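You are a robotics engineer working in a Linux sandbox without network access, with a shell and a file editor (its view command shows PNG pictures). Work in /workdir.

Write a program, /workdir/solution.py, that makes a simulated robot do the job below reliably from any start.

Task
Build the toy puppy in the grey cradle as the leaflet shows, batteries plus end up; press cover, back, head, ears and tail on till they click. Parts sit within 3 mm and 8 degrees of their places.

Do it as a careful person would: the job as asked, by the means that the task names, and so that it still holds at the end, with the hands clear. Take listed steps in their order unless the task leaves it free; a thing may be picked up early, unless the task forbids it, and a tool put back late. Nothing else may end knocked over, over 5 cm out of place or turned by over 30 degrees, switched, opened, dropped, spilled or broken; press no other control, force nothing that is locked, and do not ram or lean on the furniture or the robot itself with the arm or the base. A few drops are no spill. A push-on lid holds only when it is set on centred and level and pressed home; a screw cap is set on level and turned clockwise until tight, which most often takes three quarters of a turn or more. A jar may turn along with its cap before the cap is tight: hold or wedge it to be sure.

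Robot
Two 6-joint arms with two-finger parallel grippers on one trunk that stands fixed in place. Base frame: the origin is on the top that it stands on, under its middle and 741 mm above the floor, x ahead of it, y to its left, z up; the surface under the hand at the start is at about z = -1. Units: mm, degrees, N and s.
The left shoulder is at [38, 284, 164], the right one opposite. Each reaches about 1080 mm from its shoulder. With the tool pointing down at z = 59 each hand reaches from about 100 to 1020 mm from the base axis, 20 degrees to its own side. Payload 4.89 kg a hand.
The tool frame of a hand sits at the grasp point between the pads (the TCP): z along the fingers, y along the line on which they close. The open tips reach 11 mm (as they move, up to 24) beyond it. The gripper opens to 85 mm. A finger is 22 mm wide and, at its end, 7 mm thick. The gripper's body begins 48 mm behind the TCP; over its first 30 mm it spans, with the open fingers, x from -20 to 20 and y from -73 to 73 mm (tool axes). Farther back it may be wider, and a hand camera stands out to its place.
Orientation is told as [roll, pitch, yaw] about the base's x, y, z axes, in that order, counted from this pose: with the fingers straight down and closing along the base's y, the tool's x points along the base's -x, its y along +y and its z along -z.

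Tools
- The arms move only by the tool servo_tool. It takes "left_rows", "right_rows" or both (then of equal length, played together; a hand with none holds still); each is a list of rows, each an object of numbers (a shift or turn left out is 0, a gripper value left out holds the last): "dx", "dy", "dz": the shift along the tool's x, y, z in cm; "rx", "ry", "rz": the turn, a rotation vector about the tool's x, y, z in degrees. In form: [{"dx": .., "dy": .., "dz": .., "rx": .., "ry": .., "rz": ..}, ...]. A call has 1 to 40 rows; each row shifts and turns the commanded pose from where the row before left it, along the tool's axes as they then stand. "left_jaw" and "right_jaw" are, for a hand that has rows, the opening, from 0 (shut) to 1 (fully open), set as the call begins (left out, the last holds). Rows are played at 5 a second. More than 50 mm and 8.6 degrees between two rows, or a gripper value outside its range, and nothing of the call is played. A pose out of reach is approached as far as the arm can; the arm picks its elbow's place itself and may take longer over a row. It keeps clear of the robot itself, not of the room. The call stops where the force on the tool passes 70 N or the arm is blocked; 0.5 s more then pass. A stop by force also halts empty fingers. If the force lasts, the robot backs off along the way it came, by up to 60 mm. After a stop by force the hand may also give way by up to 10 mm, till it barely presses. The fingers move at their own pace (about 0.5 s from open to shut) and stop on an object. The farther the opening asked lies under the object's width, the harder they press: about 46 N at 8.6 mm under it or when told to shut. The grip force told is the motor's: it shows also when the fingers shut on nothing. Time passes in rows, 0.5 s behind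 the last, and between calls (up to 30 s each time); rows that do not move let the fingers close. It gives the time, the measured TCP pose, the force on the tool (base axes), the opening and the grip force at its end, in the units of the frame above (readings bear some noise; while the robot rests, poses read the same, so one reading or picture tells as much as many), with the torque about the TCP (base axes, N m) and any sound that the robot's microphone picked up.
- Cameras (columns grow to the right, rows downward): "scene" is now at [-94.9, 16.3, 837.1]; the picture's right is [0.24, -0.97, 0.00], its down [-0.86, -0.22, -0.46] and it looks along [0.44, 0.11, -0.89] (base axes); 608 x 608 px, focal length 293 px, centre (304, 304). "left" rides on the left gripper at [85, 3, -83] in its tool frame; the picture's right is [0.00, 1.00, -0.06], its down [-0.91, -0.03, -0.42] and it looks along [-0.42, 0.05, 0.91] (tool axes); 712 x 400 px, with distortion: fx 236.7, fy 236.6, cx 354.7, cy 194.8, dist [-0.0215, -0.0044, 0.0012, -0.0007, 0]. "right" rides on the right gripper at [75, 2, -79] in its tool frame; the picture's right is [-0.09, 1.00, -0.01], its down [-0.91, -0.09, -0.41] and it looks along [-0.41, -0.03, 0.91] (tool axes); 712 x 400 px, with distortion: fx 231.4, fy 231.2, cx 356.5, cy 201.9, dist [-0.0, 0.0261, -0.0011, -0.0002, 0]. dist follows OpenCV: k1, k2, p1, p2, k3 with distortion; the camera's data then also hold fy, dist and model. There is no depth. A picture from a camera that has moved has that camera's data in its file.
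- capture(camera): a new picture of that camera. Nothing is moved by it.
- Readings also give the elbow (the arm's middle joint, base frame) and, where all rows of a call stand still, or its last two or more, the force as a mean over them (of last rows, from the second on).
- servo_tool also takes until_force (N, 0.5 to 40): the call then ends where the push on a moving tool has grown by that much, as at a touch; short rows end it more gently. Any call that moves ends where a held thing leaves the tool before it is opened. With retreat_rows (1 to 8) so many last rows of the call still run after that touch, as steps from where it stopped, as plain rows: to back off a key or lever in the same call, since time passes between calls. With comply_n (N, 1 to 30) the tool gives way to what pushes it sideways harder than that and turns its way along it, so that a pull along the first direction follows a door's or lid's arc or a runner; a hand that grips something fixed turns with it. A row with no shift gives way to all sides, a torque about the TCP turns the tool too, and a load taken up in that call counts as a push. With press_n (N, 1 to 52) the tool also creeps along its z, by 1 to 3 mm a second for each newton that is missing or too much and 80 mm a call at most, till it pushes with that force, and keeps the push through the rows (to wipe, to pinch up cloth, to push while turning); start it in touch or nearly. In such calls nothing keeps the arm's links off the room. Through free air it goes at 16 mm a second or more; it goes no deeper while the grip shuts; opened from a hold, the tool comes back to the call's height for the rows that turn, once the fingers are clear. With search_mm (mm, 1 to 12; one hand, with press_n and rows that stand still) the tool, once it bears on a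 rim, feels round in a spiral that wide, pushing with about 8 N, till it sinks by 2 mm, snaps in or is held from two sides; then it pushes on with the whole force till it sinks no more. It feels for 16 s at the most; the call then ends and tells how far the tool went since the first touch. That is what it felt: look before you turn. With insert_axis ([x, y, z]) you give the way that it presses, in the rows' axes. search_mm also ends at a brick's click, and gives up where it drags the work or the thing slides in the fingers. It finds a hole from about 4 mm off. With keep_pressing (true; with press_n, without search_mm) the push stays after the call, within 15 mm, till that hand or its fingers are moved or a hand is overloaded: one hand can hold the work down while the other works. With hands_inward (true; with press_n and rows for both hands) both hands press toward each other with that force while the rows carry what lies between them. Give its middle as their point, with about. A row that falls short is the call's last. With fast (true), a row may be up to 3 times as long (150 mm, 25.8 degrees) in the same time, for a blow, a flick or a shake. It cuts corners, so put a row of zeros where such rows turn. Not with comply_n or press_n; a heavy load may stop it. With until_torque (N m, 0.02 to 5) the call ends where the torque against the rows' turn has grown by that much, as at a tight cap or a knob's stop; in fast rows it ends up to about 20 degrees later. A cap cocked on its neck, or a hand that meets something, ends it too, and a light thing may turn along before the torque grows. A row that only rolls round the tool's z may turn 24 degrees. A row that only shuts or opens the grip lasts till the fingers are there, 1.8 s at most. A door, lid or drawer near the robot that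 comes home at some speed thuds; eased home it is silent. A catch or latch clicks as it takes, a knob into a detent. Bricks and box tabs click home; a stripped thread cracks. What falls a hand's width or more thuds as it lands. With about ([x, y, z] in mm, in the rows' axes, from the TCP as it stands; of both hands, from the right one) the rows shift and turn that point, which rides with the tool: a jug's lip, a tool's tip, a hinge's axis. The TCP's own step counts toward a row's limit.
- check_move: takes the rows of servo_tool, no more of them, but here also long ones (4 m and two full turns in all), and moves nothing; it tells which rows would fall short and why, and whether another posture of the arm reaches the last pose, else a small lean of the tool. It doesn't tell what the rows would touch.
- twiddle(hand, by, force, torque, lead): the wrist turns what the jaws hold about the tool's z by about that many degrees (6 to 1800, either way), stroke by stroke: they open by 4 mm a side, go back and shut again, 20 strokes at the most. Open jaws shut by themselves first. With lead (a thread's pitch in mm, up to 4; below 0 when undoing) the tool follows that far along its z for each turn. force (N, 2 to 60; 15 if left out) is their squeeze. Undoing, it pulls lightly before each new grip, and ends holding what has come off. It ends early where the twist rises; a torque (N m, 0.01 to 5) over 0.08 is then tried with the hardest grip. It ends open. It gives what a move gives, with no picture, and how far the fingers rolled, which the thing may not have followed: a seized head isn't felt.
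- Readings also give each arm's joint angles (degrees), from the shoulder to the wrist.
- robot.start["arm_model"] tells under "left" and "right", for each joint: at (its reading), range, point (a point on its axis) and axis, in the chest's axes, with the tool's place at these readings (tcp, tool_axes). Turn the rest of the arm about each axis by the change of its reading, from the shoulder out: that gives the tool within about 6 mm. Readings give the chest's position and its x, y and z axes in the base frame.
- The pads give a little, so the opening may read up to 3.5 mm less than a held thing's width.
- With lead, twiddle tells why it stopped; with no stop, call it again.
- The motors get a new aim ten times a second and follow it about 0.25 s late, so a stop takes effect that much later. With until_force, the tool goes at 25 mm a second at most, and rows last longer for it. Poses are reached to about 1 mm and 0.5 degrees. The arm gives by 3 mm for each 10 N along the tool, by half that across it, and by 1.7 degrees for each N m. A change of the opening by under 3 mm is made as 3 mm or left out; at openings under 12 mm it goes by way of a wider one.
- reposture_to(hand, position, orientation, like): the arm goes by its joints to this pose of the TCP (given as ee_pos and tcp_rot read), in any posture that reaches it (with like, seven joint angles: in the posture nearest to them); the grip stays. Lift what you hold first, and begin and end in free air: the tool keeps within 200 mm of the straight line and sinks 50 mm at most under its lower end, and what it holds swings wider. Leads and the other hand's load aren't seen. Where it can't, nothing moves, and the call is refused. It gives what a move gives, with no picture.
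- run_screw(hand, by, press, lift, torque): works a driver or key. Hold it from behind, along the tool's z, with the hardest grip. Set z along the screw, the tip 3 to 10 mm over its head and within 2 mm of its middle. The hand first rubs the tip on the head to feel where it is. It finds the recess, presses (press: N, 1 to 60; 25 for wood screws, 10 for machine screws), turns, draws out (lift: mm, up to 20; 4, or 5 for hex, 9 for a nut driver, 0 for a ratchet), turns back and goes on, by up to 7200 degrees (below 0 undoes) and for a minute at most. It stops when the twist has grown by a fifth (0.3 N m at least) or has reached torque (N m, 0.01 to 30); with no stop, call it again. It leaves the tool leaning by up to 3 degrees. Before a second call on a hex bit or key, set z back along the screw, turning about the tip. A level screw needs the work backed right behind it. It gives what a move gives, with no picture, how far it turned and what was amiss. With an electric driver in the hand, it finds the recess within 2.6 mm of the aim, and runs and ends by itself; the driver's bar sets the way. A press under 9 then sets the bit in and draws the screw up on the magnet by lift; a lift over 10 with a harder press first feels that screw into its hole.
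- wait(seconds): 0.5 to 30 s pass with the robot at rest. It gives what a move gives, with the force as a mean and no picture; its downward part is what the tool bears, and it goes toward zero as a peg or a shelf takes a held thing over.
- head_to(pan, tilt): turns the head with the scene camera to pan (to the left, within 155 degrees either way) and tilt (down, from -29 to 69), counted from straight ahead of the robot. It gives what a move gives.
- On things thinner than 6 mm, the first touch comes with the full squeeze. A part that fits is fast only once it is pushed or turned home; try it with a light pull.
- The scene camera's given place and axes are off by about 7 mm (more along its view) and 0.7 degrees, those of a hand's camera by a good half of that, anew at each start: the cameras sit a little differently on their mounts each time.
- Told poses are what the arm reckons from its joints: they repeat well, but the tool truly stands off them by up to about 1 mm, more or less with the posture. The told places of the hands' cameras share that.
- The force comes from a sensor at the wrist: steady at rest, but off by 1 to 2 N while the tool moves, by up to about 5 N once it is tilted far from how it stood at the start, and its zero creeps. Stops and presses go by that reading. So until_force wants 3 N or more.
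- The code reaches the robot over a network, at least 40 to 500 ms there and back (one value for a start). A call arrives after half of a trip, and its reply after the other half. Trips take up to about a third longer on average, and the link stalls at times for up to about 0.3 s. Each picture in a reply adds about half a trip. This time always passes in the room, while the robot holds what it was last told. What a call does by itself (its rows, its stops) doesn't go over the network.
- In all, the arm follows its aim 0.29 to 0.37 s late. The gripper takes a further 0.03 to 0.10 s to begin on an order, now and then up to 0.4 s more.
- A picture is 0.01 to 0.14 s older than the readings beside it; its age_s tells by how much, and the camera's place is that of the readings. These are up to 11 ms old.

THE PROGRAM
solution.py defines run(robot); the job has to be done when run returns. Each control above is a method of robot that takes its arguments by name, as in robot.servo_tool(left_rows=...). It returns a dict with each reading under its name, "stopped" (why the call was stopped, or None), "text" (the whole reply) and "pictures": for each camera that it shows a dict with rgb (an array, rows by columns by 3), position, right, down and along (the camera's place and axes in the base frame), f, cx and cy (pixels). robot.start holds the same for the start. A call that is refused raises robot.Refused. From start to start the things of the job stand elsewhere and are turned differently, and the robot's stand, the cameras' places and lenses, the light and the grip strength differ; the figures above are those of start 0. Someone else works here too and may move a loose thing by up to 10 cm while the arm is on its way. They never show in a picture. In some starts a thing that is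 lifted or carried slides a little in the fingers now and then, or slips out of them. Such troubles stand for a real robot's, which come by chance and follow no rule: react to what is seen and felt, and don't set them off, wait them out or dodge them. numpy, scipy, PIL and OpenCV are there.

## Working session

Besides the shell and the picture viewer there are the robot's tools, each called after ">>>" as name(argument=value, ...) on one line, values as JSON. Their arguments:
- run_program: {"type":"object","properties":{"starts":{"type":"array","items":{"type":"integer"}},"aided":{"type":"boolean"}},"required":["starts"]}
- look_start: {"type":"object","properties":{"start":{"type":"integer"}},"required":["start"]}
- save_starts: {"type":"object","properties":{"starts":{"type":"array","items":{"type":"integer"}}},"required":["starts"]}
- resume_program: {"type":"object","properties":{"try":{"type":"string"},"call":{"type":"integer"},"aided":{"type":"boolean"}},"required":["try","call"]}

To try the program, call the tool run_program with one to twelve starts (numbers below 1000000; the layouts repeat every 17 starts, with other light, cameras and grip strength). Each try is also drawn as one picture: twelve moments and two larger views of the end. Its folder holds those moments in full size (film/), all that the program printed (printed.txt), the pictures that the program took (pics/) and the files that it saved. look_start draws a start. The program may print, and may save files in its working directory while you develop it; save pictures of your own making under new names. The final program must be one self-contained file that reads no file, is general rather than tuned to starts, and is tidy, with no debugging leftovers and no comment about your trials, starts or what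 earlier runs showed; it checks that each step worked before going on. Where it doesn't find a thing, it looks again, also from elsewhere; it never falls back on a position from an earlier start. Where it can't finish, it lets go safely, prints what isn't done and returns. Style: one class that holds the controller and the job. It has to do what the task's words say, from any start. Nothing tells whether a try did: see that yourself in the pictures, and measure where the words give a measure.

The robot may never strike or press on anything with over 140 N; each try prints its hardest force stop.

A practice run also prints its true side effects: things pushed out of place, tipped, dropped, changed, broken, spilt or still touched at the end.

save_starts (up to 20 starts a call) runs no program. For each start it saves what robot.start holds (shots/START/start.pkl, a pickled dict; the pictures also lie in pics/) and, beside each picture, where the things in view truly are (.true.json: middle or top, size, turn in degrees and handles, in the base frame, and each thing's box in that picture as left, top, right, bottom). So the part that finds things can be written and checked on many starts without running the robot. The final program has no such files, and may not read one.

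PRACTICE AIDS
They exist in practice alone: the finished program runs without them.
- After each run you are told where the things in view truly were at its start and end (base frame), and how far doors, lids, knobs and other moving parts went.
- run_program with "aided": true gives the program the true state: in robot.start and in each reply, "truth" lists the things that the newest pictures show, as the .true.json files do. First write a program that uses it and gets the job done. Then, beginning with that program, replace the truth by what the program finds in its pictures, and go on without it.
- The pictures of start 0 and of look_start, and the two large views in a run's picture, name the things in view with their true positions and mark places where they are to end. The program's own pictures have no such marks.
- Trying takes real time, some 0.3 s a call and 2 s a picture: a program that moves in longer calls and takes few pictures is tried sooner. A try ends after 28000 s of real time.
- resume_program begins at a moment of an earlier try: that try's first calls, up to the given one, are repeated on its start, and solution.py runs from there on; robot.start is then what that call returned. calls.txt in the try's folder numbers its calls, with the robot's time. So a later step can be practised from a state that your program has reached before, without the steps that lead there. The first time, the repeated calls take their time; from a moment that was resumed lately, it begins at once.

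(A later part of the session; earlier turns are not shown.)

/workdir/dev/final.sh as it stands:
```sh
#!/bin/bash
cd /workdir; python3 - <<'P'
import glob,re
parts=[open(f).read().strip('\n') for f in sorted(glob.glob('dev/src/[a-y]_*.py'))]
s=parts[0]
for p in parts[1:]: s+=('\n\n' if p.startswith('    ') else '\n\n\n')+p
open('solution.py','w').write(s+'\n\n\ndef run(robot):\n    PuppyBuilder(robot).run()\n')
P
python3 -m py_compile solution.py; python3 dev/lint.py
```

>>> run_program(starts=[3047,3048,3049,3050,3051,3052,3053,3054,3055,3056,3057,3058])

```text
start 3047: the program ran to its end; ended at 1319 s after 490 calls; force stops 0; side effects: none; picture: runs/066_start3047/film.png
truly, at the start (base frame, mm): belly shell middle [274.0, -425.0, 20.0], turned 89.0 degrees; tested gearbox middle [346.0, -484.0, 39.0], turned 3.0 degrees; green battery middle [295.0, 347.0, 25.0], turned 55.0 degrees; green battery middle [319.0, 300.0, 25.0], turned -136.0 degrees; left leg middle [189.0, 196.0, 38.0], turned 113.0 degrees; right leg middle [216.0, 293.0, 38.0], turned 92.0 degrees; right leg middle [246.0, 240.0, 38.0], turned 146.0 degrees; red collar middle [380.0, 163.0, 5.0], turned -148.0 degrees; battery cover middle [349.0, 220.0, 10.0], turned 69.0 degrees; back shell middle [429.0, -412.0, 42.0], turned -95.0 degrees; puppy head middle [357.0, -350.0, 26.0], turned -105.0 degrees; brown ear middle [203.0, 107.0, 15.0], turned -22.0 degrees; brown ear middle [268.0, 140.0, 15.0], turned -125.0 degrees; puppy tail middle [309.0, 190.0, 23.0], turned -117.0 degrees; body tray middle [348.0, -426.0, 3.0], turned -89.0 degrees; limb tray middle [263.0, 222.0, 3.0], turned -72.0 degrees
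truly, at the end (base frame, mm): belly shell middle [310.0, -84.0, 64.0], turned -84.0 degrees; left leg middle [281.0, -135.0, 42.0], turned -84.0 degrees; left leg middle [271.0, -34.0, 42.0], turned -82.0 degrees; right leg middle [349.0, -128.0, 42.0], turned -83.0 degrees; right leg middle [339.0, -26.0, 42.0], turned -84.0 degrees; red collar middle [305.0, -30.0, 139.0], turned 125.0 degrees; back shell middle [310.0, -84.0, 114.0], turned -84.0 degrees; puppy head middle [303.0, -20.0, 169.0], turned -83.0 degrees; brown ear middle [318.0, -32.0, 203.0], turned -82.0 degrees; brown ear middle [293.0, -35.0, 203.0], turned -83.0 degrees; puppy tail middle [316.0, -146.0, 157.0], turned -87.0 degrees; body tray middle [348.0, -426.0, 3.0], turned -89.0 degrees
The puppy is built.

start 3048: the program ran to its end; ended at 1159 s after 453 calls; force stops 0; side effects: none; picture: runs/066_start3048/film.png
truly, at the start (base frame, mm): belly shell middle [229.0, 354.0, 20.0], turned 81.0 degrees; tested gearbox middle [303.0, 288.0, 39.0], turned 165.0 degrees; green battery middle [433.0, -120.0, 24.0], turned 35.0 degrees; green battery middle [437.0, -163.0, 24.0], turned 139.0 degrees; left leg middle [371.0, -181.0, 38.0], turned -134.0 degrees; left leg middle [282.0, -219.0, 38.0], turned 147.0 degrees; right leg middle [368.0, -121.0, 38.0], turned 9.0 degrees; right leg middle [297.0, -122.0, 38.0], turned -121.0 degrees; red collar middle [443.0, -301.0, 4.0], turned -118.0 degrees; battery cover middle [451.0, -215.0, 9.0], turned -11.0 degrees; back shell middle [384.0, 325.0, 42.0], turned -93.0 degrees; puppy head middle [315.0, 399.0, 25.0], turned 87.0 degrees; brown ear middle [288.0, -279.0, 14.0], turned -21.0 degrees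; brown ear middle [353.0, -267.0, 14.0], turned -56.0 degrees; puppy tail middle [394.0, -263.0, 23.0], turned -83.0 degrees; puppy leaflet middle [620.0, 35.0, 118.0], turned -87.0 degrees
truly, at the end (base frame, mm): belly shell middle [272.0, 58.0, 66.0], turned -83.0 degrees; left leg middle [243.0, 3.0, 43.0], turned -81.0 degrees; left leg middle [229.0, 110.0, 43.0], turned -82.0 degrees; right leg middle [314.0, 12.0, 43.0], turned -81.0 degrees; right leg middle [301.0, 119.0, 43.0], turned -83.0 degrees; red collar middle [265.0, 114.0, 145.0], turned -21.0 degrees; back shell middle [272.0, 58.0, 119.0], turned -83.0 degrees; puppy head middle [264.0, 126.0, 177.0], turned -84.0 degrees; brown ear middle [279.0, 113.0, 212.0], turned -83.0 degrees; brown ear middle [252.0, 110.0, 212.0], turned -82.0 degrees; puppy tail middle [280.0, -7.0, 164.0], turned -83.0 degrees; body tray middle [307.0, 343.0, 1.0], turned -92.0 degrees
The puppy is built.

start 3049: the program ran to its end; ended at 1316 s after 456 calls; force stops 0; side effects: none; picture: runs/066_start3049/film.png
truly, at the start (base frame, mm): belly shell middle [233.0, -436.0, 23.0], turned 108.0 degrees; tested gearbox middle [320.0, -467.0, 42.0], turned 10.0 degrees; green battery middle [304.0, 257.0, 28.0], turned -75.0 degrees; green battery middle [329.0, 212.0, 28.0], turned 153.0 degrees; left leg middle [149.0, 210.0, 41.0], turned 98.0 degrees; left leg middle [242.0, 171.0, 41.0], turned -25.0 degrees; right leg middle [219.0, 249.0, 41.0], turned -155.0 degrees; right leg middle [186.0, 113.0, 41.0], turned -59.0 degrees; red collar middle [391.0, 113.0, 7.0], turned -160.0 degrees; battery cover middle [367.0, 175.0, 12.0], turned 47.0 degrees; back shell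 middle [388.0, -412.0, 45.0], turned 95.0 degrees; puppy head middle [286.0, -335.0, 29.0], turned 161.0 degrees; puppy tail middle [300.0, 93.0, 26.0], turned 55.0 degrees; puppy leaflet middle [634.0, -121.0, 123.0], turned -90.0 degrees
truly, at the end (base frame, mm): belly shell middle [309.0, -134.0, 68.0], turned -93.0 degrees; left leg middle [277.0, -76.0, 46.0], turned -93.0 degrees; left leg middle [271.0, -182.0, 46.0], turned -94.0 degrees; right leg middle [348.0, -80.0, 46.0], turned -93.0 degrees; right leg middle [341.0, -186.0, 46.0], turned -93.0 degrees; red collar middle [313.0, -78.0, 146.0], turned -175.0 degrees; back shell middle [309.0, -134.0, 121.0], turned -93.0 degrees; puppy head middle [313.0, -67.0, 178.0], turned -92.0 degrees; brown ear middle [325.0, -83.0, 212.0], turned -92.0 degrees; brown ear middle [299.0, -82.0, 212.0], turned 87.0 degrees; puppy tail middle [305.0, -199.0, 165.0], turned -95.0 degrees; body tray middle [303.0, -422.0, 5.0], turned -83.0 degrees; toy bed middle [300.0, 778.0, 19.0], turned -94.0 degrees
The puppy is built.

start 3050: the program ran to its end; ended at 1258 s after 479 calls; force stops 0; side effects: none; picture: runs/066_start3050/film.png
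truly, at the start (base frame, mm): belly shell middle [115.0, -205.0, 20.0], turned 97.0 degrees; tested gearbox middle [218.0, -258.0, 40.0], turned 11.0 degrees; green battery middle [423.0, 536.0, 25.0], turned -116.0 degrees; green battery middle [433.0, 454.0, 25.0], turned 12.0 degrees; left leg middle [262.0, 515.0, 39.0], turned -28.0 degrees; left leg middle [235.0, 463.0, 39.0], turned 74.0 degrees; right leg middle [335.0, 520.0, 39.0], turned -51.0 degrees; right leg middle [342.0, 434.0, 39.0], turned 9.0 degrees; red collar middle [424.0, 335.0, 3.0], turned -149.0 degrees; battery cover middle [415.0, 410.0, 9.0], turned -136.0 degrees; back shell middle [322.0, -191.0, 43.0], turned 88.0 degrees; puppy head middle [210.0, -121.0, 26.0], turned -82.0 degrees; brown ear middle [255.0, 361.0, 14.0], turned -172.0 degrees; brown ear middle [300.0, 375.0, 14.0], turned -176.0 degrees; puppy tail middle [345.0, 366.0, 23.0], turned 164.0 degrees; limb tray middle [343.0, 433.0, 0.0], turned -93.0 degrees
truly, at the end (base frame, mm): belly shell middle [291.0, 127.0, 67.0], turned -92.0 degrees; left leg middle [253.0, 76.0, 44.0], turned -91.0 degrees; left leg middle [257.0, 187.0, 44.0], turned -92.0 degrees; right leg middle [331.0, 184.0, 44.0], turned -92.0 degrees; right leg middle [327.0, 73.0, 44.0], turned -92.0 degrees; red collar middle [293.0, 185.0, 149.0], turned -101.0 degrees; back shell middle [291.0, 127.0, 122.0], turned -92.0 degrees; puppy head middle [294.0, 197.0, 182.0], turned -93.0 degrees; brown ear middle [307.0, 181.0, 218.0], turned -92.0 degrees; brown ear middle [280.0, 183.0, 218.0], turned -92.0 degrees; puppy tail middle [289.0, 59.0, 168.0], turned -90.0 degrees; limb tray middle [343.0, 433.0, 0.0], turned -93.0 degrees
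cover: it is no longer where it was; trying again
The puppy is built.

start 3051: the program ran to its end; ended at 1078 s after 453 calls; force stops 0; side effects: none; picture: runs/066_start3051/film.png
truly, at the start (base frame, mm): belly shell middle [249.0, -395.0, 21.0], turned 88.0 degrees; tested gearbox middle [337.0, -462.0, 41.0], turned -33.0 degrees; green battery middle [436.0, 298.0, 26.0], turned -48.0 degrees; green battery middle [397.0, 226.0, 26.0], turned -57.0 degrees; left leg middle [313.0, 254.0, 39.0], turned -9.0 degrees; left leg middle [351.0, 297.0, 39.0], turned 35.0 degrees; right leg middle [273.0, 286.0, 39.0], turned -112.0 degrees; right leg middle [305.0, 359.0, 39.0], turned -180.0 degrees; red collar middle [357.0, 106.0, 5.0], turned 68.0 degrees; battery cover middle [412.0, 181.0, 10.0], turned -102.0 degrees; back shell middle [421.0, -414.0, 43.0], turned 83.0 degrees; puppy head middle [331.0, -329.0, 27.0], turned 124.0 degrees; brown ear middle [201.0, 254.0, 15.0], turned -144.0 degrees; brown ear middle [263.0, 192.0, 15.0], turned 178.0 degrees; puppy tail middle [303.0, 159.0, 24.0], turned -75.0 degrees; puppy leaflet middle [614.0, -204.0, 124.0], turned -83.0 degrees
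truly, at the end (base frame, mm): belly shell middle [326.0, -83.0, 66.0], turned -89.0 degrees; left leg middle [291.0, -134.0, 44.0], turned -88.0 degrees; left leg middle [289.0, -27.0, 44.0], turned -87.0 degrees; right leg middle [363.0, -132.0, 44.0], turned -89.0 degrees; right leg middle [360.0, -26.0, 44.0], turned -89.0 degrees; red collar middle [324.0, -26.0, 144.0], turned 140.0 degrees; back shell middle [326.0, -83.0, 119.0], turned -89.0 degrees; puppy head middle [324.0, -15.0, 176.0], turned -89.0 degrees; brown ear middle [338.0, -29.0, 211.0], turned 92.0 degrees; brown ear middle [311.0, -30.0, 211.0], turned 91.0 degrees; puppy tail middle [327.0, -148.0, 164.0], turned -88.0 degrees; body tray middle [337.0, -407.0, 3.0], turned -95.0 degrees
The puppy is built.

start 3052: the program ran to its end; ended at 1269 s after 495 calls; force stops 0; side effects: none; picture: runs/066_start3052/film.png
truly, at the start (base frame, mm): belly shell middle [262.0, 311.0, 21.0], turned 102.0 degrees; tested gearbox middle [361.0, 249.0, 38.0], turned -128.0 degrees; green battery middle [425.0, -113.0, 25.0], turned 135.0 degrees; green battery middle [419.0, -164.0, 25.0], turned -140.0 degrees; left leg middle [345.0, -115.0, 37.0], turned 142.0 degrees; left leg middle [325.0, -218.0, 37.0], turned 69.0 degrees; right leg middle [247.0, -152.0, 37.0], turned -139.0 degrees; right leg middle [228.0, -219.0, 37.0], turned 131.0 degrees; red collar middle [423.0, -307.0, 6.0], turned -89.0 degrees; battery cover middle [445.0, -234.0, 11.0], turned -144.0 degrees; back shell middle [411.0, 352.0, 41.0], turned 107.0 degrees; puppy head middle [316.0, 420.0, 26.0], turned 172.0 degrees; brown ear middle [312.0, -260.0, 16.0], turned 7.0 degrees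; puppy tail middle [364.0, -265.0, 24.0], turned 52.0 degrees; puppy leaflet middle [608.0, -94.0, 121.0], turned -85.0 degrees; limb tray middle [338.0, -223.0, 4.0], turned -90.0 degrees
truly, at the end (base frame, mm): belly shell middle [300.0, 27.0, 61.0], turned -88.0 degrees; left leg middle [269.0, -20.0, 41.0], turned -88.0 degrees; left leg middle [266.0, 77.0, 41.0], turned -87.0 degrees; right leg middle [333.0, -18.0, 41.0], turned -88.0 degrees; right leg middle [331.0, 79.0, 41.0], turned -88.0 degrees; back shell middle [300.0, 27.0, 110.0], turned -88.0 degrees; puppy head middle [298.0, 88.0, 162.0], turned -89.0 degrees; brown ear middle [311.0, 75.0, 193.0], turned -90.0 degrees; brown ear middle [287.0, 75.0, 194.0], turned 92.0 degrees; puppy tail middle [301.0, -32.0, 150.0], turned -89.0 degrees; body tray middle [340.0, 327.0, 4.0], turned -69.0 degrees
left leg: it has slid too far in the fingers; trying again
The puppy is built.

start 3053: the program ran to its end; ended at 1256 s after 485 calls; force stops 0; side effects: none; picture: runs/066_start3053/film.png
truly, at the start (base frame, mm): belly shell middle [149.0, 191.0, 18.0], turned 90.0 degrees; tested gearbox middle [247.0, 161.0, 38.0], turned -144.0 degrees; green battery middle [459.0, -337.0, 23.0], turned -142.0 degrees; green battery middle [423.0, -380.0, 23.0], turned -106.0 degrees; left leg middle [352.0, -384.0, 37.0], turned -102.0 degrees; left leg middle [228.0, -358.0, 37.0], turned 144.0 degrees; right leg middle [378.0, -307.0, 37.0], turned -79.0 degrees; right leg middle [281.0, -292.0, 37.0], turned -86.0 degrees; red collar middle [364.0, -501.0, 1.0], turned 17.0 degrees; battery cover middle [418.0, -438.0, 7.0], turned 99.0 degrees; back shell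 middle [337.0, 202.0, 41.0], turned 103.0 degrees; puppy head middle [243.0, 294.0, 24.0], turned -154.0 degrees; brown ear middle [209.0, -429.0, 12.0], turned 9.0 degrees; brown ear middle [254.0, -458.0, 12.0], turned 6.0 degrees; puppy tail middle [323.0, -460.0, 21.0], turned -69.0 degrees; limb tray middle [328.0, -397.0, -2.0], turned -114.0 degrees
truly, at the end (base frame, mm): belly shell middle [310.0, -82.0, 66.0], turned -89.0 degrees; left leg middle [271.0, -23.0, 42.0], turned -88.0 degrees; left leg middle [274.0, -135.0, 42.0], turned -88.0 degrees; right leg middle [347.0, -21.0, 42.0], turned -88.0 degrees; right leg middle [349.0, -133.0, 42.0], turned -88.0 degrees; red collar middle [308.0, -23.0, 148.0], turned 9.0 degrees; back shell middle [310.0, -82.0, 121.0], turned -89.0 degrees; puppy head middle [309.0, -10.0, 181.0], turned -89.0 degrees; brown ear middle [323.0, -26.0, 218.0], turned -88.0 degrees; brown ear middle [295.0, -26.0, 218.0], turned 91.0 degrees; puppy tail middle [312.0, -150.0, 168.0], turned -90.0 degrees; limb tray middle [328.0, -397.0, -2.0], turned -114.0 degrees
The puppy is built.

start 3054: the program ran to its end; ended at 1118 s after 456 calls; force stops 0; side effects: none; picture: runs/066_start3054/film.png
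truly, at the start (base frame, mm): belly shell middle [233.0, 258.0, 18.0], turned 96.0 degrees; tested gearbox middle [305.0, 186.0, 36.0], turned -166.0 degrees; green battery middle [431.0, -182.0, 23.0], turned 83.0 degrees; green battery middle [403.0, -237.0, 23.0], turned -136.0 degrees; left leg middle [334.0, -271.0, 35.0], turned -162.0 degrees; left leg middle [338.0, -223.0, 35.0], turned 107.0 degrees; right leg middle [261.0, -220.0, 35.0], turned -69.0 degrees; right leg middle [249.0, -305.0, 35.0], turned -96.0 degrees; red collar middle [412.0, -384.0, 4.0], turned -176.0 degrees; battery cover middle [399.0, -304.0, 8.0], turned 41.0 degrees; back shell middle [388.0, 237.0, 39.0], turned 75.0 degrees; puppy head middle [315.0, 299.0, 23.0], turned -123.0 degrees; brown ear middle [231.0, -375.0, 13.0], turned -44.0 degrees; brown ear middle [321.0, -338.0, 13.0], turned -37.0 degrees; puppy tail middle [364.0, -369.0, 21.0], turned -100.0 degrees; puppy leaflet middle [616.0, 85.0, 134.0], turned -83.0 degrees
truly, at the end (base frame, mm): belly shell middle [312.0, -6.0, 59.0], turned -83.0 degrees; left leg middle [273.0, 42.0, 39.0], turned -83.0 degrees; left leg middle [284.0, -56.0, 39.0], turned -83.0 degrees; right leg middle [349.0, -48.0, 39.0], turned -83.0 degrees; red collar middle [306.0, 45.0, 131.0], turned 122.0 degrees; back shell middle [312.0, -6.0, 108.0], turned -83.0 degrees; puppy head middle [304.0, 56.0, 161.0], turned -83.0 degrees; brown ear middle [318.0, 44.0, 193.0], turned -83.0 degrees; brown ear middle [294.0, 41.0, 193.0], turned 98.0 degrees; puppy tail middle [318.0, -66.0, 149.0], turned -84.0 degrees
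The puppy is built.

start 3055: the program ran to its end; ended at 1173 s after 491 calls; force stops 0; side effects: none; picture: runs/066_start3055/film.png
truly, at the start (base frame, mm): belly shell middle [265.0, 405.0, 20.0], turned -133.0 degrees; tested gearbox middle [313.0, 321.0, 37.0], turned -26.0 degrees; green battery middle [385.0, -169.0, 24.0], turned 89.0 degrees; green battery middle [384.0, -221.0, 24.0], turned -38.0 degrees; left leg middle [284.0, -174.0, 36.0], turned -26.0 degrees; left leg middle [174.0, -242.0, 37.0], turned 124.0 degrees; right leg middle [205.0, -167.0, 36.0], turned -78.0 degrees; right leg middle [252.0, -247.0, 36.0], turned 6.0 degrees; red collar middle [338.0, -357.0, 5.0], turned 138.0 degrees; battery cover middle [370.0, -292.0, 10.0], turned -32.0 degrees; back shell middle [403.0, 325.0, 40.0], turned 63.0 degrees; puppy head middle [369.0, 420.0, 25.0], turned -118.0 degrees; brown ear middle [209.0, -320.0, 15.0], turned 41.0 degrees; puppy tail middle [278.0, -317.0, 23.0], turned 32.0 degrees; puppy leaflet middle [630.0, 117.0, 127.0], turned -88.0 degrees
truly, at the end (base frame, mm): belly shell middle [306.0, 65.0, 60.0], turned -95.0 degrees; left leg middle [278.0, 119.0, 40.0], turned -92.0 degrees; left leg middle [271.0, 23.0, 40.0], turned -96.0 degrees; right leg middle [335.0, 17.0, 40.0], turned -93.0 degrees; right leg middle [343.0, 113.0, 40.0], turned -97.0 degrees; red collar middle [310.0, 116.0, 132.0], turned 68.0 degrees; back shell middle [306.0, 65.0, 108.0], turned -95.0 degrees; puppy head middle [311.0, 126.0, 161.0], turned -94.0 degrees; brown ear middle [323.0, 112.0, 192.0], turned -94.0 degrees; brown ear middle [299.0, 114.0, 192.0], turned 87.0 degrees; puppy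 tail middle [302.0, 6.0, 149.0], turned -95.0 degrees; body tray middle [331.0, 361.0, 3.0], turned -124.0 degrees
gearbox: it is no longer where it was; trying again
The puppy is built.

start 3056: the program ran to its end; ended at 1235 s after 526 calls; force stops 0; side effects: none; picture: runs/066_start3056/film.png
truly, at the start (base frame, mm): belly shell middle [224.0, 330.0, 21.0], turned 89.0 degrees; tested gearbox middle [298.0, 278.0, 40.0], turned -10.0 degrees; green battery middle [369.0, -148.0, 25.0], turned 179.0 degrees; green battery middle [368.0, -192.0, 25.0], turned -143.0 degrees; left leg middle [282.0, -171.0, 39.0], turned 87.0 degrees; left leg middle [194.0, -281.0, 39.0], turned 46.0 degrees; right leg middle [185.0, -192.0, 39.0], turned 98.0 degrees; right leg middle [286.0, -263.0, 39.0], turned 37.0 degrees; red collar middle [384.0, -366.0, 5.0], turned 156.0 degrees; battery cover middle [371.0, -252.0, 10.0], turned -168.0 degrees; back shell middle [409.0, 315.0, 43.0], turned 87.0 degrees; puppy head middle [326.0, 380.0, 26.0], turned -15.0 degrees; brown ear middle [203.0, -330.0, 15.0], turned -107.0 degrees; brown ear middle [246.0, -338.0, 15.0], turned 34.0 degrees; puppy tail middle [316.0, -353.0, 24.0], turned 134.0 degrees; puppy leaflet middle [642.0, -73.0, 118.0], turned -98.0 degrees
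truly, at the end (base frame, mm): belly shell middle [334.0, 17.0, 66.0], turned -90.0 degrees; left leg middle [299.0, 74.0, 43.0], turned -89.0 degrees; left leg middle [299.0, -33.0, 43.0], turned -90.0 degrees; right leg middle [370.0, -33.0, 43.0], turned -90.0 degrees; right leg middle [370.0, 74.0, 43.0], turned -90.0 degrees; red collar middle [334.0, 73.0, 144.0], turned 85.0 degrees; back shell middle [334.0, 17.0, 119.0], turned -90.0 degrees; puppy head middle [335.0, 85.0, 176.0], turned -91.0 degrees; brown ear middle [321.0, 70.0, 211.0], turned -92.0 degrees; brown ear middle [348.0, 69.0, 211.0], turned 92.0 degrees; puppy tail middle [334.0, -48.0, 164.0], turned -91.0 degrees; body tray middle [310.0, 325.0, 2.0], turned -93.0 degrees
head: it is no longer where it was; trying again
The puppy is built.

start 3057: the program ran to its end; ended at 1274 s after 515 calls; force stops 0; side effects: none; picture: runs/066_start3057/film.png
truly, at the start (base frame, mm): belly shell middle [211.0, 245.0, 15.0], turned -83.0 degrees; tested gearbox middle [292.0, 225.0, 34.0], turned -158.0 degrees; green battery middle [399.0, -275.0, 20.0], turned 124.0 degrees; green battery middle [443.0, -298.0, 20.0], turned 9.0 degrees; left leg middle [261.0, -352.0, 33.0], turned -69.0 degrees; left leg middle [343.0, -289.0, 33.0], turned -132.0 degrees; right leg middle [297.0, -410.0, 33.0], turned 138.0 degrees; right leg middle [339.0, -368.0, 33.0], turned 178.0 degrees; red collar middle [474.0, -396.0, -1.0], turned 58.0 degrees; battery cover middle [445.0, -356.0, 4.0], turned -50.0 degrees; back shell middle [370.0, 278.0, 37.0], turned 96.0 degrees; puppy head middle [284.0, 345.0, 21.0], turned 93.0 degrees; brown ear middle [308.0, -500.0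, 9.0], turned 167.0 degrees; brown ear middle [357.0, -428.0, 9.0], turned 117.0 degrees; puppy tail middle [413.0, -427.0, 18.0], turned 92.0 degrees; puppy leaflet middle [641.0, -137.0, 116.0], turned -89.0 degrees
truly, at the end (base frame, mm): belly shell middle [309.0, -73.0, 60.0], turned -85.0 degrees; left leg middle [278.0, -126.0, 38.0], turned -85.0 degrees; left leg middle [269.0, -20.0, 38.0], turned -85.0 degrees; right leg middle [340.0, -14.0, 38.0], turned -85.0 degrees; right leg middle [349.0, -119.0, 38.0], turned -84.0 degrees; red collar middle [304.0, -17.0, 138.0], turned -167.0 degrees; back shell middle [309.0, -73.0, 113.0], turned -85.0 degrees; puppy head middle [304.0, -6.0, 170.0], turned -85.0 degrees; brown ear middle [318.0, -19.0, 205.0], turned 96.0 degrees; brown ear middle [292.0, -22.0, 205.0], turned 97.0 degrees; puppy tail middle [314.0, -138.0, 157.0], turned -88.0 degrees; limb tray middle [369.0, -376.0, -3.0], turned -63.0 degrees
gearbox: it slipped out of the fingers; trying again
The puppy is built.

start 3058: the program ran to its end; ended at 1197 s after 468 calls; force stops 0; side effects: none; picture: runs/066_start3058/film.png
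truly, at the start (base frame, mm): belly shell middle [226.0, -414.0, 19.0], turned 89.0 degrees; tested gearbox middle [300.0, -454.0, 38.0], turned 11.0 degrees; green battery middle [393.0, 280.0, 24.0], turned -43.0 degrees; green battery middle [365.0, 213.0, 24.0], turned 143.0 degrees; left leg middle [272.0, 280.0, 37.0], turned -179.0 degrees; left leg middle [280.0, 209.0, 37.0], turned 118.0 degrees; right leg middle [200.0, 298.0, 37.0], turned -101.0 degrees; right leg middle [176.0, 190.0, 37.0], turned -135.0 degrees; red collar middle [374.0, 79.0, 3.0], turned -125.0 degrees; battery cover middle [360.0, 138.0, 8.0], turned 57.0 degrees; back shell middle [389.0, -386.0, 41.0], turned 81.0 degrees; puppy head middle [317.0, -309.0, 25.0], turned 158.0 degrees; puppy tail middle [301.0, 121.0, 22.0], turned -178.0 degrees; puppy leaflet middle [582.0, -182.0, 119.0], turned -84.0 degrees; limb tray middle [275.0, 179.0, 1.0], turned -99.0 degrees
truly, at the end (base frame, mm): belly shell middle [287.0, -124.0, 63.0], turned -89.0 degrees; left leg middle [251.0, -69.0, 41.0], turned -88.0 degrees; left leg middle [253.0, -174.0, 41.0], turned -88.0 degrees; right leg middle [324.0, -172.0, 41.0], turned -89.0 degrees; right leg middle [321.0, -67.0, 41.0], turned -89.0 degrees; red collar middle [287.0, -68.0, 140.0], turned -134.0 degrees; back shell middle [287.0, -124.0, 115.0], turned -89.0 degrees; puppy head middle [286.0, -57.0, 171.0], turned -89.0 degrees; brown ear middle [300.0, -72.0, 206.0], turned 91.0 degrees; brown ear middle [274.0, -72.0, 206.0], turned 91.0 degrees; puppy tail middle [288.0, -187.0, 159.0], turned -89.0 degrees; body tray middle [308.0, -408.0, 1.0], turned -91.0 degrees
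gearbox: the back beside it has been moved; trying again
The puppy is built.
```

```bash
cd /workdir && python3 dev/sm.py runs/066_* | grep -v " LINE \| TRACK \| SURVEY" | sed -E 's/(touch:\S+ )(touch:\S+ )+(touch:\S+ touch:\S+ )/\1.. \3/' | cut -c1-200; grep -l "leant\|blocked" runs/066_*/log.txt
```

```text
== runs/066_start3047
#42 belly INSERT touch:8.7 8(4):0.2 1(1):0.3 [0.1 -0.2]
#67 gearbox #92 t290 r 8 [311.1 -74. 162.6] lean [-6.6 1.1] yaw 98.4 err [0.7 0.4 -9.8] F [3.78 2.48 0.99] w 27.5 {'press_n': 8.0} NOT
#67 gearbox INSERT touch:26.9 8(1):17.1 11(5):9.6 14(13):8.9 18(17):8.5 22(21):8.4 22(21):8.4 1(3):8.4 [1.1 -0.2]
worst [1.1 1.4 1.6] co17 ba36 ta24 he28 ea24 ea16
== runs/066_start3048
#68 gearbox #75 t218 l 2 [302.8 287.6 67.2] lean [0.1 -0.] yaw 74.6 err [0. 0. 0.3] F [0.27 0.17 0.82] w 41.2 NOT stopped in row 2 (left hand): the held thing left the tool; the commanded pose is now 
#68 gearbox #88 t253 l 8 [269.4 74.2 128.1] lean [0.3 0.3] yaw 96.2 err [-0.1 -0.1 -9.2] F [2.66 0.5 1.35] w 41.2 {'press_n': 8.0} NOT
#68 gearbox INSERT touch:9.6 8(1):0.4 1(1):0.4 [-0.1 -0.4]
worst [0.9 1.6 2.2] co23 ba22 ta24 he21 ea24 ea16
== runs/066_start3049
#42 belly INSERT touch:9.4 8(4):0.3 1(1):0.3 [-0.1 -0.1]
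#93 battery INSERT touch:35.8 touch:1.0 8(7):1.0 1(2):1.0 [-0.2 0.4]
#121 battery #128 t372 l 2 [325.1 212. 64.] lean [0.2 0.3] yaw -0.1 err [0.1 0.1 0.1] F [-0.52 -0.64 -0.05] w 14.4 NOT stopped in row 2 (left hand): the held thing left the tool; the commanded pose is
#202 left leg #209 t625 l 2 [242.5 162.7 83.6] lean [0. -0.2] yaw -115.1 err [0. 0. 0.2] F [-0.51 -0.27 0.31] w 30.4 NOT stopped in row 2 (left hand): the held thing left the tool; the commanded pose 
#277 back #284 t872 r 2 [387.8 -412. 47.2] lean [0. -0.1] yaw -85.2 err [0. -0.1 0.1] F [-1.08 -0.32 -0.13] w 59.2 NOT stopped in row 2 (right hand): the held thing left the tool; the commanded pose i
#390 ear INSERT touch:6.1 touch:7.7 touch:1.6 8(7):1.4 10(9):1.4 17(16):1.1 24(23):0.1* 1(4):0.4 [-0.4 -0.5]
#424 ear INSERT touch:5.6 touch:1.1 8(8):0.7 10(10):0.6 17(16):-0.1* 1(3):0.1 [-0.1 0.2]
worst [1.2 2.1 1.6] co16 ba24 ta23 he21 ea23 ea16
== runs/066_start3050
#147 cover TROUBLE #151 RuntimeError('it is no longer where it was')
#324 tail INSERT touch:2.9 8(8):2.6 10(10):2.6 17(16):2.4 24(24):2.2 31(30):1.2* 1(4):1.5 [-0.7 -0.]
#444 ear #453 t1187 r 2 [255.3 365.3 28.2] lean [-12.1 -1.5] yaw -82.2 err [0. 0.1 0.4] F [0.2 0. -0.01] w 14.1 NOT stopped in row 2 (right hand): the held thing left the tool; the commanded pose is n
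worst [0.7 1.  1.8] co16 ba22 ta30 he28 ea24 ea23
== runs/066_start3051
#93 battery #100 t256 l 2 [436.2 298. 63.1] lean [-0.1 0.] yaw 0.0 err [0.1 -0.2 0.2] F [0.48 -0.04 0.92] w 14.4 NOT stopped in row 2 (left hand): the held thing left the tool; the commanded pose is n
worst [1.4 1.1 1.8] co16 ba22 ta30 he21 ea31 ea24
== runs/066_start3052
#42 belly INSERT touch:8.3 8(4):0.0 1(1):0.0 [0.3 0.2]
#120 battery INSERT touch:31.2 touch:-0.2 8(7):-0.3 1(2):-0.2 [0.2 0.9]
#205 left leg TROUBLE #222 RuntimeError('it has slid too far in the fingers')
#460 ear #469 t1200 l 2 [214.3 -285.1 35.9] lean [-0.3 0.] yaw -77.6 err [0. 0. 0.] F [-0.38 -0.96 0.85] w 11.2 NOT stopped in row 2 (left hand): the held thing left the tool; the commanded pose is no
worst [1.4 1.3 1.4] co24 ba23 ta23 he21 ea16 ea23
== runs/066_start3053
#120 battery #127 t365 r 2 [453.4 -336. 64.2] lean [-0.3 -0.] yaw 0.1 err [0. 0. 0.] F [-0.1 -0.12 0.24] w 15.2 NOT stopped in row 2 (right hand): the held thing left the tool; the commanded pose is n
#368 head INSERT touch:10.3 touch:10.1 8(6):7.8 10(9):7.0 17(15):5.4 24(22):4.4 31(27):-0.3* 1(4):-0.1 [-0.5 0.8]
worst [1.2 2.2 1.8] co16 ba29 ta37 he27 ea16 ea22
== runs/066_start3054
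#42 belly INSERT touch:8.8 8(6):7.5 11(7):-0.5 1(2):-0.3 [-0.1 0.6]
worst [1.3 1.1 1.8] co17 ba29 ta23 he28 ea23 ea24
== runs/066_start3055
#69 gearbox TROUBLE #72 RuntimeError('it is no longer where it was')
#104 battery INSERT touch:32.1 touch:0.3 8(8):0.2 1(1):0.3 [0. 0.6]
#293 back #300 t721 l 2 [402.7 323.7 43.] lean [-0.4 0.2] yaw 62.6 err [0.2 0. -0.1] F [0.69 0.45 0.19] w 53.9 NOT stopped in row 2 (left hand): the held thing left the tool; the commanded pose is now
#379 head INSERT touch:9.1 .. touch:11.9 touch:8.6 8(7):7.9 11(10):6.6 10(10):6.5 17(16):5.9 24(22):5.0 31(28):0.7* 1(4):0.5 [0.9 0.1]
worst [1.7 1.7 1.8] co23 ba30 ta24 he28 ea23 ea23
== runs/066_start3056
#94 battery INSERT touch:35.7 touch:0.7 8(8):0.7 1(3):0.7 [0.1 0.3]
#285 back INSPECT back False [3.1 -0.1 -0.2] [0.4 -0.2 0.4] [2.52, 2.52, 2.52] snap
#371 head TROUBLE #375 RuntimeError('it is no longer where it was')
#441 ear INSERT touch:5.4 .. touch:7.2 touch:5.1 tou
worst [3.1 1.8 1.4] co25 ba14 ta36 he35 ea24 ea24
== runs/066_start3057
#68 gearbox #76 t217 l 2 [293.2 225.6 61.7] lean [-0.3 0.1] yaw 112.1 err [0.3 0. 0.3] F [-0.08 -0.69 0.59] w 40.9 NOT stopped in row 2 (left hand): the held thing left the tool; the commanded pose is
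#68 gearbox TROUBLE #82 RuntimeError('it slipped out of the fingers')
#116 battery INSERT touch:35.5 .. touch:35.3 touch:0.7 8(8):0.7 1
#168 battery INSERT touch:34.9 .. touch:34.9 touch:0.5 8(8):0.4 1(1):0.3 [-0.2 0.6]
#335 back #342 t826 l 2 [369.9 278.7 37.7] lean [-0.4 0.1] yaw -84.4 err [-0.2 0. 0.2] F [0.12 0.02 1.23] w 59.2 NOT stopped in row 2 (left hand): the held thing left the tool; the commanded pose is n
#335 back INSPECT back True [1.8 0.2 -0.3] [-0.4 -0. 0.5] [2.64, 2.65, 2.64] snap
worst [1.8 1.3 1.2] co16 ba30 ta23 he28 ea23 ea23
== runs/066_start3058
#42 belly INSERT touch:9.2 8(4):0.1 1(1):0.8 [0.2 0.1]
#67 gearbox TROUBLE #70 RuntimeError('the back beside it has been moved')
#243 right leg #250 t673 l 2 [179.3 183.1 78.3] lean [0.4 0.3] yaw -44.7 err [0. 0. 0.5] F [0.3 0.03 -0.36] w 30.0 NOT stopped in row 2 (left hand): the held thing left the tool; the commanded pose is
#269 right leg #276 t739 l 2 [215.4 290.9 77.5] lean [4.7 24.3] yaw -10.4 err [0. 0. 0.1] F [-0.14 0.01 -2.23] w 30.0 NOT stopped in row 2 (left hand): the held thing left the tool; the commanded pose
worst [1.2 1.4 1.8] co23 ba23 ta30 he20 ea16 ea16
```

```bash
cd /workdir && bash dev/final.sh && cp solution.py dev/final_v4.py && cp -r dev/src dev/src_v8 && diff dev/final_v3.py solution.py; grep -n "#" solution.py | grep -v "# ---"
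```

```text
unused globals ['run']
unused methods ['__init__']
unread attrs set()
long [] blank False
1580a1581,1582
>         if now:  # let go nearly upright, it drops onto its foot by itself
>             moves.insert(1, (part, turn(*13 * unit(swing(part.pose[2, :3], (0, 0, 1))))))
1682c1684,1685
<         self.held = Record(hand=hand, part=part, pose=squared(hold, inv(self.tool(hand)) @ part.pose), hold=hold)
---
>         self.held = Record(hand=hand, part=part, pose=squared(hold, inv(self.tool(hand)) @ part.pose), hold=hold,
>                            shaken=False, stuck_at=np.inf)
1706a1710
>         held.shaken |= not steady
1713c1717
<                               for guess in guesses for depth in (0, 2.5, -2.5, 5, -5)], 1.05)
---
>                               for guess in guesses for depth in (0, 2.5, -2.5, 5, -5)], 1.05 if held.shaken else 1.3)
1798c1802
<     def feel_for_seat(self, hand, goal, rim):
---
>     def feel_for_seat(self, hand, goal, rim, spots):
1801c1805
<         for i, yaw in enumerate([0] * 14 + [6, -6]):
---
>         for i, yaw in enumerate([0] * spots + [6, -6]):
1803c1807
<                 spot = about(pivot, (0, 0, 0, 0, 0, yaw)) @ min(tried[:14])[2]
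---
>                 spot = about(pivot, (0, 0, 0, 0, 0, yaw)) @ min(tried[:spots])[2]
1812c1816
<     def insert(self, goal):
---
>     def insert(self, goal, spots):
1818c1822,1823
<         self.feel_for_seat(hand, goal, rim)
---
>         self.feel_for_seat(hand, goal, min(rim, self.held.stuck_at - goal[2, 3] - 1.5), spots)
>         heights = []
1821,1822c1826,1827
<             height = (self.tool(hand) - goal)[2, 3]
<             if height < entered or (height > rim and not sort.crown):
---
>             heights.append((self.tool(hand) - goal)[2, 3])
>             if heights[-1] < entered or (heights[-1] > rim and not sort.crown):
1824c1829
<         inside = self.snapped or height < entered + 1
---
>         inside = self.snapped or heights[-1] < entered + 1
1826a1832
>             inside = self.snapped or heights[0] < 2  # under a harder push the fingers may have slid down the part
1828a1835
>         self.held.shaken, self.held.stuck_at = True, self.tool(hand)[2, 3]
1839c1846
<         for _ in range(3):
---
>         for spots in (14, 24, 36):
1845c1852
<             if self.move(hand, over @ goal, 2, until_force=5) and self.insert(goal):
---
>             if self.move(hand, over @ goal, 2, until_force=5) and self.insert(goal, spots):
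381:FENCE = np.array([720, 830])  # ahead and to either side; a wall stands right behind the table
748:TONES = {  # least and greatest brightness, redness, yellowness; all logarithmic
943:CERTAIN, CONVINCING, PLAUSIBLE = 1.7, 1.0, 0.75  # matches of model and pictures
946:PLAY = np.array([0.7, 0.7, 0.3, 0.3, 0.2, 1.5])  # of the puppy in its cradle
1581:        if now:  # let go nearly upright, it drops onto its foot by itself
1678:        self.play(hand, [self.aim[hand]] * 2, hold.width - 1)  # the pads meet it gently before they squeeze
1832:            inside = self.snapped or heights[0] < 2  # under a harder push the fingers may have slid down the part
```

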